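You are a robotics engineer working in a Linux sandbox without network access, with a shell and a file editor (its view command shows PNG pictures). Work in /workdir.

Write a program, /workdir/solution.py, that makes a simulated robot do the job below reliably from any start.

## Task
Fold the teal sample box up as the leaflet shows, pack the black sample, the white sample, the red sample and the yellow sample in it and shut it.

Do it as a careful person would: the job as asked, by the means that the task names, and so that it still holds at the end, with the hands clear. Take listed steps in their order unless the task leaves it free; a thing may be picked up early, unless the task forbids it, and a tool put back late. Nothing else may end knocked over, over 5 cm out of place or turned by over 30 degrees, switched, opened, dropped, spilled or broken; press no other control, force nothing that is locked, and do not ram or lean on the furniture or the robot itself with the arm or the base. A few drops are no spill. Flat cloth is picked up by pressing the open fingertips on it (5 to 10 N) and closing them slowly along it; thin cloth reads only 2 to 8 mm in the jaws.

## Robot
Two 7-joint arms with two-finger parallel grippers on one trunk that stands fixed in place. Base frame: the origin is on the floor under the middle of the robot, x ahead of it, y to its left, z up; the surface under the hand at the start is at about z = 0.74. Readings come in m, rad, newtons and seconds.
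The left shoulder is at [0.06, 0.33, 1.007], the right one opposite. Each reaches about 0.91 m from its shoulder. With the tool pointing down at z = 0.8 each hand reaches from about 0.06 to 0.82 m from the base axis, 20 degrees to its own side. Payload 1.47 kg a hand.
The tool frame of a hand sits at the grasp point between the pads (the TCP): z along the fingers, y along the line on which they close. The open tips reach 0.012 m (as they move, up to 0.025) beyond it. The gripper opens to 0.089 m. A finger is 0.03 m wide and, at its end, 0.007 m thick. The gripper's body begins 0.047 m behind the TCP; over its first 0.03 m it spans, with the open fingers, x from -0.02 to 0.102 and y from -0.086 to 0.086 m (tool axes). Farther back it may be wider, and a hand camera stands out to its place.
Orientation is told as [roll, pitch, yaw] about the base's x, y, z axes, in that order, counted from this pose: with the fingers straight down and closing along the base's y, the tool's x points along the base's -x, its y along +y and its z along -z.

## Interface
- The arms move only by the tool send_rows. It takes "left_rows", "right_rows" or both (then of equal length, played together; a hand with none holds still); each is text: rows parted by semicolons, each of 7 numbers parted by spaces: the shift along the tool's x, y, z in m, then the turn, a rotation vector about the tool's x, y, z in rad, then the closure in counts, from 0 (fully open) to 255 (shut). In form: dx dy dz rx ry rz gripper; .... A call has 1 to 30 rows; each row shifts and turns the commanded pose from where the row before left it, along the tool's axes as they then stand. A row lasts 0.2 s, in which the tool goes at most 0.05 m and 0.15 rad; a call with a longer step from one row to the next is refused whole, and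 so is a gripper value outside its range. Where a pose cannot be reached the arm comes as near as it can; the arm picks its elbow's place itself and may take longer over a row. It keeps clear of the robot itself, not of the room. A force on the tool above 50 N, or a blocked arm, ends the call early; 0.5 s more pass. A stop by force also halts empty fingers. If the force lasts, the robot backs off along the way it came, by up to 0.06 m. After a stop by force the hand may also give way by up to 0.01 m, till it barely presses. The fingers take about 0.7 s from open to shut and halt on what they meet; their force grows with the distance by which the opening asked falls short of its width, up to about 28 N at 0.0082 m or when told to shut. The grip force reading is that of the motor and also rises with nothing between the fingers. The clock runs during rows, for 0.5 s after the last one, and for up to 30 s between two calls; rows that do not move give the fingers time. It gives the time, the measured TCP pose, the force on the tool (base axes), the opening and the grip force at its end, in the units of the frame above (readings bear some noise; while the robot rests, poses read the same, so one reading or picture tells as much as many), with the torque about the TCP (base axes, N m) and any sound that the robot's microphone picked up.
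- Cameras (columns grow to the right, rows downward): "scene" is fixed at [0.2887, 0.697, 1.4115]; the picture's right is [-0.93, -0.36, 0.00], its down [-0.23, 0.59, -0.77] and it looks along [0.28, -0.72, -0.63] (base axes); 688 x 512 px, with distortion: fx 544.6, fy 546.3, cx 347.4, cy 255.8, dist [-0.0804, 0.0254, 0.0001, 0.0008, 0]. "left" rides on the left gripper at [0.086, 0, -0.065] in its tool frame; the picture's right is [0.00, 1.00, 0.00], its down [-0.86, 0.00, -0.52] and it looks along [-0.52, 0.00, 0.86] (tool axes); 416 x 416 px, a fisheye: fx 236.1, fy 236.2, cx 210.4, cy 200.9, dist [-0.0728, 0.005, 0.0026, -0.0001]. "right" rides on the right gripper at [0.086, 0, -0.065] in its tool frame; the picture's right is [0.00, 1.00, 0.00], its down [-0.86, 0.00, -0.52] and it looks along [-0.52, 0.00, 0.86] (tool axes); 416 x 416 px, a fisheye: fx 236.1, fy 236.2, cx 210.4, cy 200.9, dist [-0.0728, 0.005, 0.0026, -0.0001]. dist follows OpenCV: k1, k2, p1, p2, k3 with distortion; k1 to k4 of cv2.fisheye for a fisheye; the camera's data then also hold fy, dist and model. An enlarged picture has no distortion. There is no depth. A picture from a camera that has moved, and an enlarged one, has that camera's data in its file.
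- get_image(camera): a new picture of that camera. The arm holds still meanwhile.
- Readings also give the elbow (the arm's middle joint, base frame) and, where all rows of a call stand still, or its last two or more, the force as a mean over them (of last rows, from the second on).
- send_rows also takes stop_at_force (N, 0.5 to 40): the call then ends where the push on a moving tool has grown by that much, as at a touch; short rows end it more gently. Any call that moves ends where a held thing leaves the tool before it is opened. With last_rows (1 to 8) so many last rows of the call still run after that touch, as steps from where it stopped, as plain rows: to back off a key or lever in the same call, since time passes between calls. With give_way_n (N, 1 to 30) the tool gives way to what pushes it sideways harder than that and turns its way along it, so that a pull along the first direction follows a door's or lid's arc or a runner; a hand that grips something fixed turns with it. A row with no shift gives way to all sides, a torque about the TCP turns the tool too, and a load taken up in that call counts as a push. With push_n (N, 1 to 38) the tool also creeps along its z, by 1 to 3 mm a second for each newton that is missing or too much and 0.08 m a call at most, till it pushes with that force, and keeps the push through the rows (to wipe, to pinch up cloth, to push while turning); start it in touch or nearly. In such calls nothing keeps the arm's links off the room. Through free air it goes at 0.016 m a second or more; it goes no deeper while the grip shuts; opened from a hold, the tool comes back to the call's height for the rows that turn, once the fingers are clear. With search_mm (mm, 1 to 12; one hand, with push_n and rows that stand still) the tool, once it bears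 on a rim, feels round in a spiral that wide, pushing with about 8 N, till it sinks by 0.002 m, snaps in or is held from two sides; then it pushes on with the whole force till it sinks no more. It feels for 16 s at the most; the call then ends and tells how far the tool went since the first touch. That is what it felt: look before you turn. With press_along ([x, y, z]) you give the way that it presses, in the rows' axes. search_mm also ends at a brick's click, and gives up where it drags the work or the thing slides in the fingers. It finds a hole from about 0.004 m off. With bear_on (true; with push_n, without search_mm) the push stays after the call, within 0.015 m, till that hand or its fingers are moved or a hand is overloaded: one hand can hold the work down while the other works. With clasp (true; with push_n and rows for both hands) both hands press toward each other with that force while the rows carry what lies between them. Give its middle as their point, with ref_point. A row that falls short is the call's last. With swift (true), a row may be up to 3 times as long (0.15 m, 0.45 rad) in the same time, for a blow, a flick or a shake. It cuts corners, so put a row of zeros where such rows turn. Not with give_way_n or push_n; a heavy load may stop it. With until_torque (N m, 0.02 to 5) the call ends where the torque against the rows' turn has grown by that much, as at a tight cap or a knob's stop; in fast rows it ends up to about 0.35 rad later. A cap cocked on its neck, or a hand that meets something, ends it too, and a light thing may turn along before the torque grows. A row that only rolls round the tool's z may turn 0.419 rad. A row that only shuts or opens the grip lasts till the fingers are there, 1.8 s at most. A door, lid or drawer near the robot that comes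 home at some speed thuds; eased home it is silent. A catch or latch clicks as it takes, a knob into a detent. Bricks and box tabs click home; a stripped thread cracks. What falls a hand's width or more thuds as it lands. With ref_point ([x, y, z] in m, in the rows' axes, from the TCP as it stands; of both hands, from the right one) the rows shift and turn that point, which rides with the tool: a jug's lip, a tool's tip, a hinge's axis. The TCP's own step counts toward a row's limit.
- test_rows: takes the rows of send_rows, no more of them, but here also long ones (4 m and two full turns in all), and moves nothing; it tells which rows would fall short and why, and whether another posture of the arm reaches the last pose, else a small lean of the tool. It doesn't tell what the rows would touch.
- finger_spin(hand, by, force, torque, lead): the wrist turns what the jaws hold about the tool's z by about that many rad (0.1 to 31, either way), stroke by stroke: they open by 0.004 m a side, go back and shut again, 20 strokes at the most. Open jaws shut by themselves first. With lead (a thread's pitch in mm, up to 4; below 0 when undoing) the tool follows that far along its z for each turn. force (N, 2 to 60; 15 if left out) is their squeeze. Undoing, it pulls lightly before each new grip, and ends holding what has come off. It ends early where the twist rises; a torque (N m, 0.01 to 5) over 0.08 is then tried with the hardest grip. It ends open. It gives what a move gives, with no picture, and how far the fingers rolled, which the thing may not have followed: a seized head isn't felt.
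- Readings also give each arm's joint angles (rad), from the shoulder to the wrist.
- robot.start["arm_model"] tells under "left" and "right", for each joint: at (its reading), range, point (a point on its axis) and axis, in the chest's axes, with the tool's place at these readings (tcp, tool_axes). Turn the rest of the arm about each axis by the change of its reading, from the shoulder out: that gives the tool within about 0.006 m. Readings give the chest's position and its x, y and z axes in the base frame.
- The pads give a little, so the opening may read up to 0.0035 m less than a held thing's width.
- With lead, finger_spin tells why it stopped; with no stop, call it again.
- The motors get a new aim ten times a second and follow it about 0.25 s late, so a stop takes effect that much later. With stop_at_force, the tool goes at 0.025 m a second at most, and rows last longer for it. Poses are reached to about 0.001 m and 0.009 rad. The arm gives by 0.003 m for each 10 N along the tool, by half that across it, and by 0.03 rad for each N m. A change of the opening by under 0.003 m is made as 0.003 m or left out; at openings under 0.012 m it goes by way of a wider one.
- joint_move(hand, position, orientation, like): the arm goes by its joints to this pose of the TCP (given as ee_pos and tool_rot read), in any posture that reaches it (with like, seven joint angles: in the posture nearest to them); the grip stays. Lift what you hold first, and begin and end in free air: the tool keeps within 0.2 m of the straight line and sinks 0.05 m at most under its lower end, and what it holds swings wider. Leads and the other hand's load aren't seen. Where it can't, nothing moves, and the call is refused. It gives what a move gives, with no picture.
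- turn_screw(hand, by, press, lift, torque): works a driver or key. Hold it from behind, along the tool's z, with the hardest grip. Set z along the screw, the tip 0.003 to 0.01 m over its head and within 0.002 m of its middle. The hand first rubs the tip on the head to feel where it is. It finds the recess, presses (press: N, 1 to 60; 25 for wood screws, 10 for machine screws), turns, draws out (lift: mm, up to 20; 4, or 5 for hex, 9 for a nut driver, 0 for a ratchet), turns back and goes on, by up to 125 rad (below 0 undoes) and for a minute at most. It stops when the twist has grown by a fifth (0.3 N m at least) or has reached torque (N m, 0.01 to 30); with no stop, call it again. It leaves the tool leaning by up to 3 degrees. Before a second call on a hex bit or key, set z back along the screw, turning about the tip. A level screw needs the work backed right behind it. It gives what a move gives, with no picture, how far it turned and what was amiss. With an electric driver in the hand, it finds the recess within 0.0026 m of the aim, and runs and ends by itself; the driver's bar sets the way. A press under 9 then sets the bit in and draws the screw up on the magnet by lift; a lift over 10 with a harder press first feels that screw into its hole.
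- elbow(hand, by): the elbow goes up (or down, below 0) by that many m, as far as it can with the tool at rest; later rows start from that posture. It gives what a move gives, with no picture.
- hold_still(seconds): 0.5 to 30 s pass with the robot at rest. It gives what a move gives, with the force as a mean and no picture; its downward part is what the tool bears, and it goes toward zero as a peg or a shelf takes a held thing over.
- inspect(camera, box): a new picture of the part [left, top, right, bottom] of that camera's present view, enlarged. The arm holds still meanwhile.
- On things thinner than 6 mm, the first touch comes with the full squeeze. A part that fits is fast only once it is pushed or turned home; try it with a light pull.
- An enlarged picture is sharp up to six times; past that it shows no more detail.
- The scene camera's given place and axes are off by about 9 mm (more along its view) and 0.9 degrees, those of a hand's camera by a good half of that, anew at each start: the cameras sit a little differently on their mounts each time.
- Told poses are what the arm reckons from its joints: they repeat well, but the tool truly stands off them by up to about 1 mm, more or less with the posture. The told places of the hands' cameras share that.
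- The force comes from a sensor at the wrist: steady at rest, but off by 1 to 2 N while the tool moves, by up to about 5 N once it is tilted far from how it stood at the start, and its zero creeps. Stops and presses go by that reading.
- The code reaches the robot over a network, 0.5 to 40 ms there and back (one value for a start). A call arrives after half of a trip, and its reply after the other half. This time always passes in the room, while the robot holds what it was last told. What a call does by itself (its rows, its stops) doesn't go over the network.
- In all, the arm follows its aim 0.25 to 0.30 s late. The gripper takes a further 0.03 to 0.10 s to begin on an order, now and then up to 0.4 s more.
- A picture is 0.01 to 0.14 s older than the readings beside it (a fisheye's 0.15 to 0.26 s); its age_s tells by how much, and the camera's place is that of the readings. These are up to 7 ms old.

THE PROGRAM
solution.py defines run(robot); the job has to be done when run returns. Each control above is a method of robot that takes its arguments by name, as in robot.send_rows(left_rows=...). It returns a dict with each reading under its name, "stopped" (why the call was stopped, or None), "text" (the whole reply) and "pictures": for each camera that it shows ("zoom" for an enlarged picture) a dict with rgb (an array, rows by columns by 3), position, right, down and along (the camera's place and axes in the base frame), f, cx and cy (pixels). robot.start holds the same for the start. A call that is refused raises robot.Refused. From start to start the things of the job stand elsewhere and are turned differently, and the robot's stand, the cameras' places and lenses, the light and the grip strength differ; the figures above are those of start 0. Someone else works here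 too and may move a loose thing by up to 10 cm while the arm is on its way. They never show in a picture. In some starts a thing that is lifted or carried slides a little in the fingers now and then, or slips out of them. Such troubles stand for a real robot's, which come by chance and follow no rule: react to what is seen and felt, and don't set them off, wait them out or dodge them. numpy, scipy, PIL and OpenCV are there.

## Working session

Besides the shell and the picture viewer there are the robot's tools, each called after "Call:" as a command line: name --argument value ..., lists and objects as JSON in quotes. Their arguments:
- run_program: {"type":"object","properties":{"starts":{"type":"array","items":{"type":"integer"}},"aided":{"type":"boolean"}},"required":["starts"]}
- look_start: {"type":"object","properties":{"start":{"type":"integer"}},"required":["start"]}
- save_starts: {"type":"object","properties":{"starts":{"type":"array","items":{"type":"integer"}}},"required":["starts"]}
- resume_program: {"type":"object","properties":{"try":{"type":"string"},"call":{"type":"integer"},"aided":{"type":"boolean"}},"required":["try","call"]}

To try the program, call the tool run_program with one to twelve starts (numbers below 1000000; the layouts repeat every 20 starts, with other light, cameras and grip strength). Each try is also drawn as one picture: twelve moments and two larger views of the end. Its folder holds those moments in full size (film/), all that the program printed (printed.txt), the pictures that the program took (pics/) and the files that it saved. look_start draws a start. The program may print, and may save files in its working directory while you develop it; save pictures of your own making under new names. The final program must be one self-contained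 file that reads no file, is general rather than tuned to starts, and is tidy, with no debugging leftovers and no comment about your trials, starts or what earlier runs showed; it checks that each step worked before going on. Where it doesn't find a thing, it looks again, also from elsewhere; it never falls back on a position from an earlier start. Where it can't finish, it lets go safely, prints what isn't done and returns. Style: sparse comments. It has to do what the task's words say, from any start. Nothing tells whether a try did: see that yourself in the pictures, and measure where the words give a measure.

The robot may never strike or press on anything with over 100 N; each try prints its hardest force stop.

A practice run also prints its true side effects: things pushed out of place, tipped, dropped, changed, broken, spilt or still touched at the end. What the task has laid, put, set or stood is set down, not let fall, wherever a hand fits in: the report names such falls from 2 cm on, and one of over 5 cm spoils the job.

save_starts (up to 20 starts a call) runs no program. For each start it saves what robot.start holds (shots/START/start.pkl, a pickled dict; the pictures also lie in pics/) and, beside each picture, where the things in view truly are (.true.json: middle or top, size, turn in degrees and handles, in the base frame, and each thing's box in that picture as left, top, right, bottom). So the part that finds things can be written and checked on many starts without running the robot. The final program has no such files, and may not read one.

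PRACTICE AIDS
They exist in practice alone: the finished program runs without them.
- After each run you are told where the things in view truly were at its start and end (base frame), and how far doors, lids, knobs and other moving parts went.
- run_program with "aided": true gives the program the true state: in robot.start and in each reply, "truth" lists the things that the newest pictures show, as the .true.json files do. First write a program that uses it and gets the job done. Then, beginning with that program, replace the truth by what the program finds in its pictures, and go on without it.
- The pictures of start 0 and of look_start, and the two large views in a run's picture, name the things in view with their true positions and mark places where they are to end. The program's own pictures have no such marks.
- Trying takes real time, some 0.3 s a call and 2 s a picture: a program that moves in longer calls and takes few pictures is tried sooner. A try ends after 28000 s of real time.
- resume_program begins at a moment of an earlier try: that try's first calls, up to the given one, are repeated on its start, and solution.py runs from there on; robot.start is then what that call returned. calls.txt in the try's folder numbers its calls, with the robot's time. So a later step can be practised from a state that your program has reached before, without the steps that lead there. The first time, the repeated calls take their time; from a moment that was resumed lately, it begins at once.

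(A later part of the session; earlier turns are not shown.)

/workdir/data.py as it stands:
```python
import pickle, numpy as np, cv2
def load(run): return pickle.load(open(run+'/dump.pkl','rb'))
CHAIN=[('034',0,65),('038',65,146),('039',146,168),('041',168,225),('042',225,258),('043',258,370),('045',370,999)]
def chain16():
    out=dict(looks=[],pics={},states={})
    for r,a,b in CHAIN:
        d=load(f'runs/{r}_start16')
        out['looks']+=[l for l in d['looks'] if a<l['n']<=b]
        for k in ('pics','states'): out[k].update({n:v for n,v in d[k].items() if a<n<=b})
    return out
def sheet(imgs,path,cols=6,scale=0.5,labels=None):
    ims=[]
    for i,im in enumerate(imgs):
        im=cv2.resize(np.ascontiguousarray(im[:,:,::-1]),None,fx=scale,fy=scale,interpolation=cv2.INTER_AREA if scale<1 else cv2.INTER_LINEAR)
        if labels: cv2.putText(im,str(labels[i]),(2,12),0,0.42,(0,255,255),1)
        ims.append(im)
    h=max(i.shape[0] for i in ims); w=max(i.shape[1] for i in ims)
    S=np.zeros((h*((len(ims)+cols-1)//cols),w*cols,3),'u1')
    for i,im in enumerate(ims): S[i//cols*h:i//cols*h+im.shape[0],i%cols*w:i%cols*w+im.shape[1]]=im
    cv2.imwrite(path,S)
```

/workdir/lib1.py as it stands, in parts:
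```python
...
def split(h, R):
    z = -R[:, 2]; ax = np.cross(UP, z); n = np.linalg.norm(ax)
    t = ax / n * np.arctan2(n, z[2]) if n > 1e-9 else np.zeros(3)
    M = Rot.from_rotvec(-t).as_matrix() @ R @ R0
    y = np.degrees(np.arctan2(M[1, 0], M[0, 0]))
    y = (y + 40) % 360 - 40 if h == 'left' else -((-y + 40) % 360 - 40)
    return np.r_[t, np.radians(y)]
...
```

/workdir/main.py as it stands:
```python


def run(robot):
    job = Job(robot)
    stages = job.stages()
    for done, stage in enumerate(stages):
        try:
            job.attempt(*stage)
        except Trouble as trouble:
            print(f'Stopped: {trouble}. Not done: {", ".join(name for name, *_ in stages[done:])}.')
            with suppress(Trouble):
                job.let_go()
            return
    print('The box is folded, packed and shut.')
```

Call:
run_program --starts '[200,201,202,204]'

```text
start 200: the program ran to its end; ended at 1148 s after 549 calls; force stops 0; side effects: none; picture: runs/067_start200/film.png
truly, at the start (base frame, m): teal sample box middle [0.625, -0.105, 0.741], turned 11.0 degrees; black sample middle [0.61, 0.351, 0.761], turned -93.0 degrees; teal sample box inside top [0.624, -0.103, 0.743], turned 11.0 degrees; white sample middle [0.705, 0.346, 0.761], turned -93.0 degrees; red sample middle [0.564, -0.443, 0.761], turned 68.0 degrees; yellow sample middle [0.475, -0.408, 0.761], turned 68.0 degrees; teal sample box left lid wing middle [0.489, 0.072, 0.741], turned to 0.0 degrees (shut 90.0, open 0.0); parts board middle [0.519, -0.425, 0.746], turned 68.0 degrees; teal sample box left front ear middle [0.536, -0.227, 0.741], turned to -0.0 degrees (shut 90.0, open 0.0); teal sample box lid flap middle [0.57, 0.177, 0.741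], turned to 0.0 degrees (shut 90.0, open 0.0); teal sample box lid middle [0.588, 0.088, 0.741], turned to 0.0 degrees (shut 90.0, open 0.0); teal sample box inner wall middle [0.654, -0.257, 0.741], turned to 0.0 degrees (shut 90.0, open 0.0); teal sample box left back ear middle [0.497, -0.028, 0.741], turned to 0.0 degrees (shut 90.0, open 0.0); teal sample box wall top middle [0.649, -0.231, 0.741], turned to -0.0 degrees (shut 90.0, open 0.0); teal sample box front wall middle [0.644, -0.204, 0.741], turned to -0.0 degrees (shut 90.0, open 0.0); teal sample box back wall middle [0.606, -0.006, 0.741], turned to -0.0 degrees (shut 90.0, open 0.0)
truly, at the end (base frame, m): teal sample box middle [0.467, -0.063, 0.741], turned 0.0 degrees; black sample middle [0.509, -0.031, 0.752], turned -180.0 degrees; teal sample box inside top [0.467, -0.061, 0.743], turned 0.0 degrees; white sample middle [0.428, -0.033, 0.752], turned 180.0 degrees; parts board middle [0.519, -0.426, 0.746], turned 68.0 degrees; teal sample box wall top middle [0.466, -0.136, 0.79], turned to 82.2 degrees (shut 90.0, open 0.0); teal sample box front wall middle [0.466, -0.14, 0.766], turned to 89.4 degrees (shut 90.0, open 0.0); teal sample box inner wall middle [0.466, -0.133, 0.767], turned to 96.9 degrees (shut 90.0, open 0.0); teal sample box lid flap middle [0.466, -0.128, 0.771], turned to 88.4 degrees (shut 90.0, open 0.0); parts board middle [0.658, 0.349, 0.746], turned -93.0 degrees; teal sample box lid middle [0.467, -0.056, 0.79], turned to 91.3 degrees (shut 90.0, open 0.0); teal sample box left lid wing middle [0.386, -0.059, 0.772], turned to 92.9 degrees (shut 90.0, open 0.0); teal sample box left side middle [0.38, -0.063, 0.766], turned to 89.1 degrees (shut 90.0, open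 0.0); teal sample box right lid wing middle [0.547, -0.06, 0.772], turned to 93.8 degrees (shut 90.0, open 0.0); teal sample box right side middle [0.553, -0.063, 0.766], turned to 89.9 degrees (shut 90.0, open 0.0)
truly, parts that move: teal sample box left lid wing turns from 90 (shut) to 0 (open) degrees: 0 at the start, 0 to 155.7 on the way, 92.9 at the end; teal sample box left front ear turns from 90 (shut) to 0 (open) degrees: -0 at the start, -27.9 to 156.6 on the way, 89.6 at the end; teal sample box lid flap turns from 90 (shut) to 0 (open) degrees: 0 at the start, 0 to 105.6 on the way, 88.4 at the end; teal sample box lid turns from 90 (shut) to 0 (open) degrees: 0 at the start, 0 to 91.3 on the way, 91.3 at the end; teal sample box inner wall turns from 90 (shut) to 0 (open) degrees: 0 at the start, 0 to 109.2 on the way, 96.9 at the end; teal sample box left back ear turns from 90 (shut) to 0 (open) degrees: 0 at the start, -27.9 to 156.7 on the way, 89.4 at the end; teal sample box wall top turns from 90 (shut) to 0 (open) degrees: -0 at the start, -0 to 97.4 on the way, 82.2 at the end; teal sample box front wall turns from 90 (shut) to 0 (open) degrees: -0 at the start, -0 to 90.8 on the way, 89.4 at the end
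The box is folded, packed and shut.

start 201: the program ran to its end; ended at 1108 s after 518 calls; force stops 0; side effects: none; picture: runs/067_start201/film.png
truly, at the start (base frame, m): teal sample box middle [0.588, -0.136, 0.741], turned 7.0 degrees; black sample middle [0.697, 0.398, 0.761], turned 151.0 degrees; teal sample box inside top [0.588, -0.134, 0.743], turned 7.0 degrees; white sample middle [0.651, 0.314, 0.761], turned 151.0 degrees; red sample middle [0.76, -0.378, 0.761], turned 123.0 degrees; yellow sample middle [0.679, -0.429, 0.761], turned 123.0 degrees; teal sample box left front ear middle [0.49, -0.251, 0.741], turned to -0.0 degrees (shut 90.0, open 0.0); teal sample box left lid wing middle [0.465, 0.05, 0.741], turned to 0.0 degrees (shut 90.0, open 0.0); teal sample box lid flap middle [0.554, 0.149, 0.741], turned to 0.0 degrees (shut 90.0, open 0.0); teal sample box left side middle [0.478, -0.149, 0.741], turned to 0.0 degrees (shut 90.0, open 0.0); teal sample box wall top middle [0.603, -0.263, 0.741], turned to -0.0 degrees (shut 90.0, open 0.0); teal sample box inner wall middle [0.606, -0.29, 0.741], turned to 0.0 degrees (shut 90.0, open 0.0); teal sample box front wall middle [0.6, -0.236, 0.741], turned to -0.0 degrees (shut 90.0, open 0.0); teal sample box lid middle [0.565, 0.059, 0.741], turned to 0.0 degrees (shut 90.0, open 0.0); teal sample box left back ear middle [0.466, -0.05, 0.741], turned to 0.0 degrees (shut 90.0, open 0.0); teal sample box right front ear middle [0.71, -0.225, 0.741], turned to -0.0 degrees (shut 90.0, open 0.0)
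truly, at the end (base frame, m): teal sample box middle [0.506, -0.07, 0.741], turned 2.0 degrees; black sample middle [0.541, -0.034, 0.752], turned 2.0 degrees; teal sample box inside top [0.506, -0.068, 0.743], turned 2.0 degrees; white sample middle [0.469, -0.036, 0.752], turned 2.0 degrees; teal sample box wall top middle [0.509, -0.143, 0.79], turned to 87.5 degrees (shut 90.0, open 0.0); parts board middle [0.674, 0.356, 0.746], turned 151.0 degrees; teal sample box front wall middle [0.509, -0.147, 0.766], turned to 89.4 degrees (shut 90.0, open 0.0); teal sample box inner wall middle [0.508, -0.14, 0.766], turned to 91.6 degrees (shut 90.0, open 0.0); teal sample box lid flap middle [0.508, -0.136, 0.77], turned to 88.9 degrees (shut 90.0, open 0.0); parts board middle [0.72, -0.403, 0.746], turned 123.0 degrees; teal sample box lid middle [0.506, -0.064, 0.79], turned to 91.0 degrees (shut 90.0, open 0.0); teal sample box left lid wing middle [0.425, -0.07, 0.771], turned to 93.7 degrees (shut 90.0, open 0.0); teal sample box left side middle [0.419, -0.073, 0.766], turned to 89.1 degrees (shut 90.0, open 0.0); teal sample box right lid wing middle [0.586, -0.064, 0.771], turned to 95.5 degrees (shut 90.0, open 0.0); teal sample box right side middle [0.593, -0.067, 0.766], turned to 89.6 degrees (shut 90.0, open 0.0)
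truly, parts that move: teal sample box left front ear turns from 90 (shut) to 0 (open) degrees: -0 at the start, -35.7 to 155.9 on the way, 89.6 at the end; teal sample box left lid wing turns from 90 (shut) to 0 (open) degrees: 0 at the start, 0 to 157.5 on the way, 93.7 at the end; teal sample box lid flap turns from 90 (shut) to 0 (open) degrees: 0 at the start, 0 to 104.9 on the way, 88.9 at the end; teal sample box left side turns from 90 (shut) to 0 (open) degrees: 0 at the start, 0 to 148.4 on the way, 89.1 at the end; teal sample box wall top turns from 90 (shut) to 0 (open) degrees: -0 at the start, -0 to 97.7 on the way, 87.5 at the end; teal sample box inner wall turns from 90 (shut) to 0 (open) degrees: 0 at the start, 0 to 109.4 on the way, 91.6 at the end; teal sample box front wall turns from 90 (shut) to 0 (open) degrees: -0 at the start, -0 to 90.7 on the way, 89.4 at the end; teal sample box lid turns from 90 (shut) to 0 (open) degrees: 0 at the start, 0 to 91 on the way, 91 at the end
The box is folded, packed and shut.

start 202: the program ran to its end; ended at 1256 s after 610 calls; force stops 0; side effects: none; picture: runs/067_start202/film.png
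truly, at the start (base frame, m): teal sample box middle [0.505, -0.062, 0.741], turned -9.0 degrees; black sample middle [0.507, 0.409, 0.761], turned -118.0 degrees; teal sample box inside top [0.505, -0.06, 0.743], turned -9.0 degrees; white sample middle [0.592, 0.364, 0.761], turned -118.0 degrees; red sample middle [0.615, -0.298, 0.761], turned -103.0 degrees; yellow sample middle [0.709, -0.319, 0.761], turned -103.0 degrees; teal sample box left lid wing middle [0.435, 0.15, 0.741], turned to 0.0 degrees (shut 90.0, open 0.0); teal sample box lid flap middle [0.547, 0.223, 0.741], turned to 0.0 degrees (shut 90.0, open 0.0); teal sample box lid middle [0.534, 0.133, 0.741], turned to 0.0 degrees (shut 90.0, open 0.0); teal sample box left back ear middle [0.41, 0.054, 0.741], turned to 0.0 degrees (shut 90.0, open 0.0); teal sample box back wall middle [0.52, 0.038, 0.741], turned to -0.0 degrees (shut 90.0, open 0.0); parts board middle [0.549, 0.386, 0.746], turned -118.0 degrees; teal sample box right lid wing middle [0.633, 0.121, 0.741], turned to 0.0 degrees (shut 90.0, open 0.0); teal sample box left side middle [0.395, -0.045, 0.741], turned to 0.0 degrees (shut 90.0, open 0.0); teal sample box right back ear middle [0.629, 0.021, 0.741], turned to 0.0 degrees (shut 90.0, open 0.0)
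truly, at the end (base frame, m): teal sample box middle [0.456, -0.069, 0.741], turned 3.0 degrees; black sample middle [0.492, -0.034, 0.752], turned 2.0 degrees; teal sample box inside top [0.456, -0.068, 0.743], turned 3.0 degrees; white sample middle [0.42, -0.037, 0.752], turned 2.0 degrees; parts board middle [0.549, 0.387, 0.746], turned -118.0 degrees; teal sample box wall top middle [0.459, -0.143, 0.79], turned to 87.4 degrees (shut 90.0, open 0.0); teal sample box front wall middle [0.459, -0.146, 0.766], turned to 89.4 degrees (shut 90.0, open 0.0); teal sample box lid flap middle [0.459, -0.135, 0.77], turned to 88.9 degrees (shut 90.0, open 0.0); teal sample box inner wall middle [0.459, -0.139, 0.766], turned to 91.7 degrees (shut 90.0, open 0.0); parts board middle [0.662, -0.31, 0.746], turned -103.0 degrees; teal sample box left lid wing middle [0.375, -0.07, 0.771], turned to 92.8 degrees (shut 90.0, open 0.0); teal sample box lid middle [0.456, -0.063, 0.79], turned to 91.0 degrees (shut 90.0, open 0.0); teal sample box left side middle [0.369, -0.073, 0.766], turned to 89.1 degrees (shut 90.0, open 0.0); teal sample box right lid wing middle [0.536, -0.063, 0.772], turned to 96.0 degrees (shut 90.0, open 0.0); teal sample box right side middle [0.542, -0.065, 0.766], turned to 89.7 degrees (shut 90.0, open 0.0)
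truly, parts that move: teal sample box left lid wing turns from 90 (shut) to 0 (open) degrees: 0 at the start, 0 to 156.9 on the way, 92.8 at the end; teal sample box lid flap turns from 90 (shut) to 0 (open) degrees: 0 at the start, 0 to 106 on the way, 88.9 at the end; teal sample box lid turns from 90 (shut) to 0 (open) degrees: 0 at the start, -0.1 to 91 on the way, 91 at the end; teal sample box left back ear turns from 90 (shut) to 0 (open) degrees: 0 at the start, -33.2 to 155.8 on the way, 89.5 at the end; teal sample box back wall turns from 90 (shut) to 0 (open) degrees: -0 at the start, -0 to 90.5 on the way, 88.8 at the end; teal sample box right lid wing turns from 90 (shut) to 0 (open) degrees: 0 at the start, 0 to 162.1 on the way, 96 at the end; teal sample box left side turns from 90 (shut) to 0 (open) degrees: 0 at the start, 0 to 147.8 on the way, 89.1 at the end; teal sample box right back ear turns from 90 (shut) to 0 (open) degrees: 0 at the start, -43 to 155.3 on the way, 89.5 at the end
Trying packing the black sample again: the right hand cannot reach a pose.
Trying packing the yellow sample again: a sample slipped out of the fingers.
The box is folded, packed and shut.

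start 204: the program ran to its end; ended at 1123 s after 542 calls; force stops 0; side effects: none; picture: runs/067_start204/film.png
truly, at the start (base frame, m): teal sample box middle [0.553, -0.038, 0.741], turned -18.0 degrees; black sample middle [0.7, 0.467, 0.761], turned 159.0 degrees; teal sample box inside top [0.554, -0.037, 0.743], turned -18.0 degrees; white sample middle [0.665, 0.378, 0.761], turned 159.0 degrees; red sample middle [0.576, -0.429, 0.761], turned -45.0 degrees; yellow sample middle [0.644, -0.361, 0.761], turned -45.0 degrees; teal sample box left lid wing middle [0.52, 0.182, 0.741], turned to 0.0 degrees (shut 90.0, open 0.0); teal sample box left back ear middle [0.48, 0.091, 0.741], turned to 0.0 degrees (shut 90.0, open 0.0); teal sample box lid middle [0.615, 0.148, 0.741], turned to 0.0 degrees (shut 90.0, open 0.0); teal sample box lid flap middle [0.643, 0.234, 0.741], turned to 0.0 degrees (shut 90.0, open 0.0); teal sample box back wall middle [0.585, 0.057, 0.741], turned to -0.0 degrees (shut 90.0, open 0.0); teal sample box left side middle [0.448, -0.004, 0.741], turned to 0.0 degrees (shut 90.0, open 0.0); teal sample box left front ear middle [0.416, -0.101, 0.741], turned to -0.0 degrees (shut 90.0, open 0.0); teal sample box inner wall middle [0.505, -0.186, 0.741], turned to 0.0 degrees (shut 90.0, open 0.0); teal sample box wall top middle [0.513, -0.16, 0.741], turned to -0.0 degrees (shut 90.0, open 0.0); teal sample box right lid wing middle [0.711, 0.119, 0.741], turned to 0.0 degrees (shut 90.0, open 0.0)
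truly, at the end (base frame, m): teal sample box middle [0.516, -0.059, 0.741], turned 2.0 degrees; black sample middle [0.55, -0.025, 0.752], turned 2.0 degrees; teal sample box inside top [0.516, -0.058, 0.743], turned 2.0 degrees; white sample middle [0.477, -0.026, 0.752], turned 2.0 degrees; parts board middle [0.61, -0.395, 0.746], turned -45.0 degrees; teal sample box wall top middle [0.519, -0.133, 0.79], turned to 88.1 degrees (shut 90.0, open 0.0); parts board middle [0.683, 0.422, 0.746], turned 159.0 degrees; teal sample box front wall middle [0.519, -0.136, 0.766], turned to 89.4 degrees (shut 90.0, open 0.0); teal sample box lid flap middle [0.519, -0.125, 0.771], turned to 88.3 degrees (shut 90.0, open 0.0); teal sample box inner wall middle [0.519, -0.129, 0.766], turned to 91.0 degrees (shut 90.0, open 0.0); teal sample box left lid wing middle [0.435, -0.059, 0.772], turned to 93.9 degrees (shut 90.0, open 0.0); teal sample box left side middle [0.429, -0.063, 0.766], turned to 89.1 degrees (shut 90.0, open 0.0); teal sample box lid middle [0.516, -0.053, 0.79], turned to 91.4 degrees (shut 90.0, open 0.0)
truly, parts that move: teal sample box left lid wing turns from 90 (shut) to 0 (open) degrees: 0 at the start, 0 to 157 on the way, 93.9 at the end; teal sample box left back ear turns from 90 (shut) to 0 (open) degrees: 0 at the start, -37.4 to 156.7 on the way, 89.4 at the end; teal sample box lid turns from 90 (shut) to 0 (open) degrees: 0 at the start, 0 to 91.4 on the way, 91.4 at the end; teal sample box lid flap turns from 90 (shut) to 0 (open) degrees: 0 at the start, 0 to 103.5 on the way, 88.3 at the end; teal sample box back wall turns from 90 (shut) to 0 (open) degrees: -0 at the start, -0 to 90.5 on the way, 88.1 at the end; teal sample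 box left side turns from 90 (shut) to 0 (open) degrees: 0 at the start, 0 to 148.8 on the way, 89.1 at the end; teal sample box left front ear turns from 90 (shut) to 0 (open) degrees: -0 at the start, -37.4 to 156.4 on the way, 89.6 at the end; teal sample box inner wall turns from 90 (shut) to 0 (open) degrees: 0 at the start, 0 to 109.4 on the way, 91 at the end
The box is folded, packed and shut.
```

```bash
cd /workdir && cat > ends.py <<'EOF'
import sys,glob,cv2
from data import sheet
ims=[];lab=[]
for k in (-2,-1):
    for r in sys.argv[1:]:
        f=sorted((x for x in glob.glob(f'runs/{r}/pics/*.png') if 'scene' not in x),key=lambda x:int(x.split('/')[-1].split('_')[0]))
        ims.append(cv2.imread(f[k])[20:340,48:368,::-1]); lab.append(r[9:]+':'+f[k].split('/')[-1][:-4])
sheet(ims,'v/a.png',len(sys.argv)-1,0.75,lab)
EOF
python3 ends.py 067_start200 067_start201 067_start202 067_start204; ls runs/067_start202/pics/*.png | sed 's/.*\///' | tail -42 | tr '\n' ' '; grep get_image runs/067_start202/calls.txt | tail -36 | awk '{printf "%s ",$1}'
python3 - <<'EOF'
import glob,cv2,json
from data import sheet
f=sorted(glob.glob('runs/067_start202/pics/*.png'))[-36:-8]
sheet([cv2.imread(x)[:,:,::-1] for x in f],'v/b.png',7,0.45,[x.split('/')[-1][:5]+' %d %d'%tuple(1000*v for v in json.load(open(x[:-3]+'json'))['position'][:2]) for x in f])
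EOF
```

```text
485_left.png 486_right.png 488_left.png 490_left.png 492_left.png 496_left.png 497_right.png 500_left.png 501_right.png 503_left.png 505_left.png 507_left.png 524_right.png 527_left.png 529_left.png 531_left.png 535_left.png 536_right.png 539_left.png 540_right.png 542_left.png 544_left.png 546_left.png 555_left.png 562_left.png 568_left.png 570_left.png 579_left.png 586_left.png 589_right.png 591_right.png 598_right.png 605_right.png 609_right.png 611_right.png 623_right.png 626_right.png 628_right.png 635_right.png 642_right.png 646_right.png 667_right.png 444 447 448 450 452 454 470 473 475 477 481 482 485 486 488 490 492 500 507 513 515 523 530 533 535 542 549 552 554 566 569 571 578 585 588 609 
```

View /workdir/v/a.png

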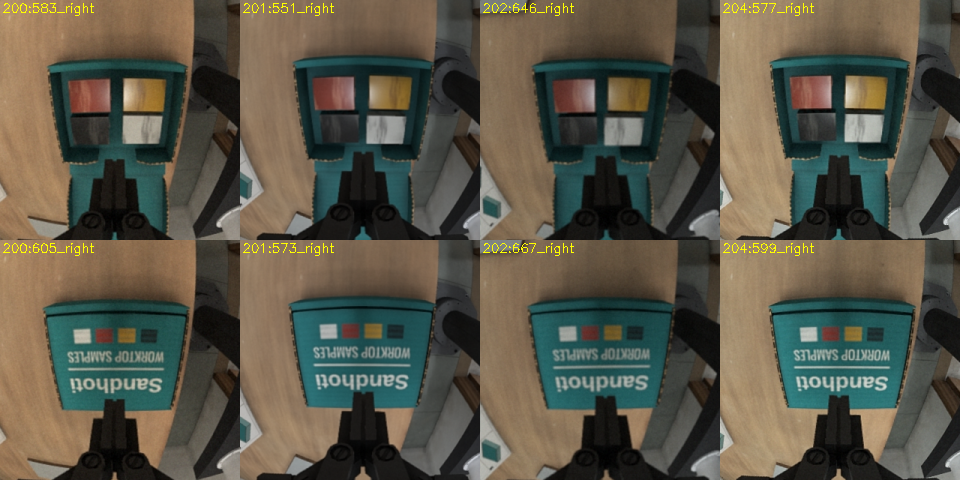

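View /workdir/v/b.png

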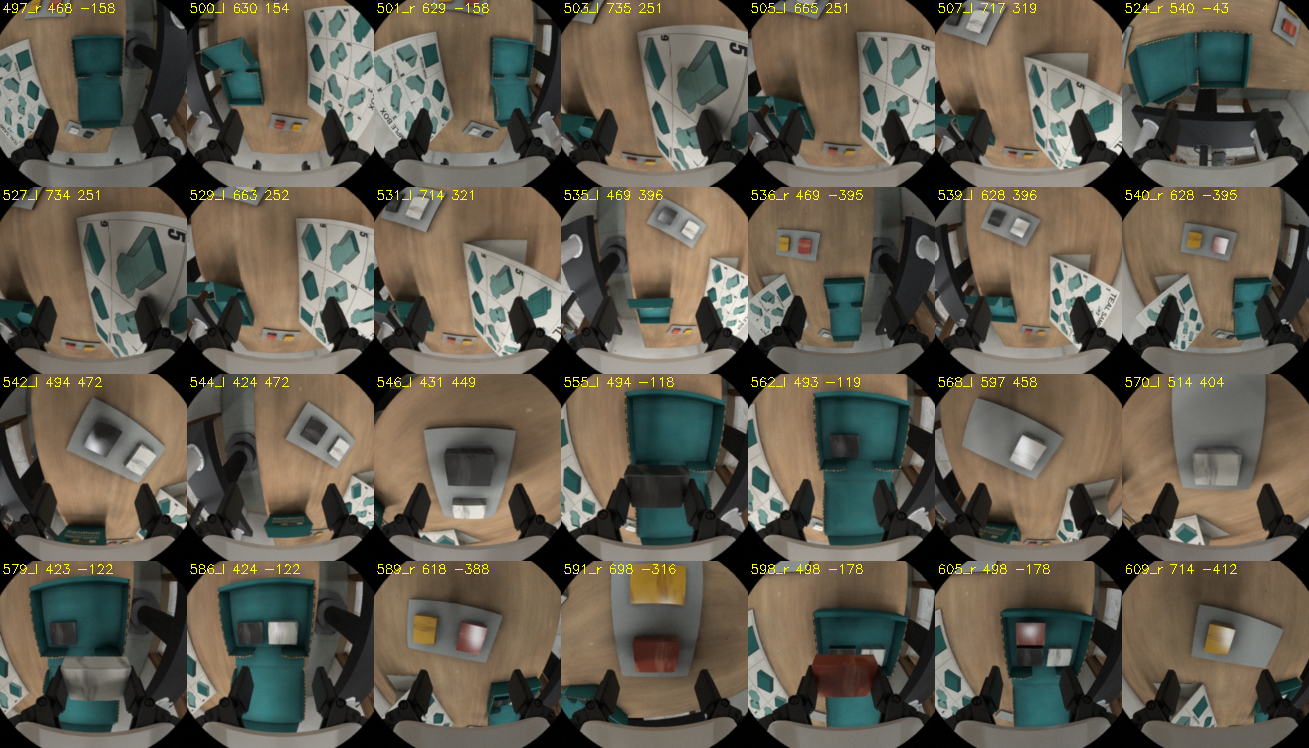

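```bash
cd /workdir && wc -l core.py card.py sight.py job.py main.py solution.py
```

```text
   282 core.py
   105 card.py
   324 sight.py
   760 job.py
    14 main.py
  1466 solution.py
  2951 total
```

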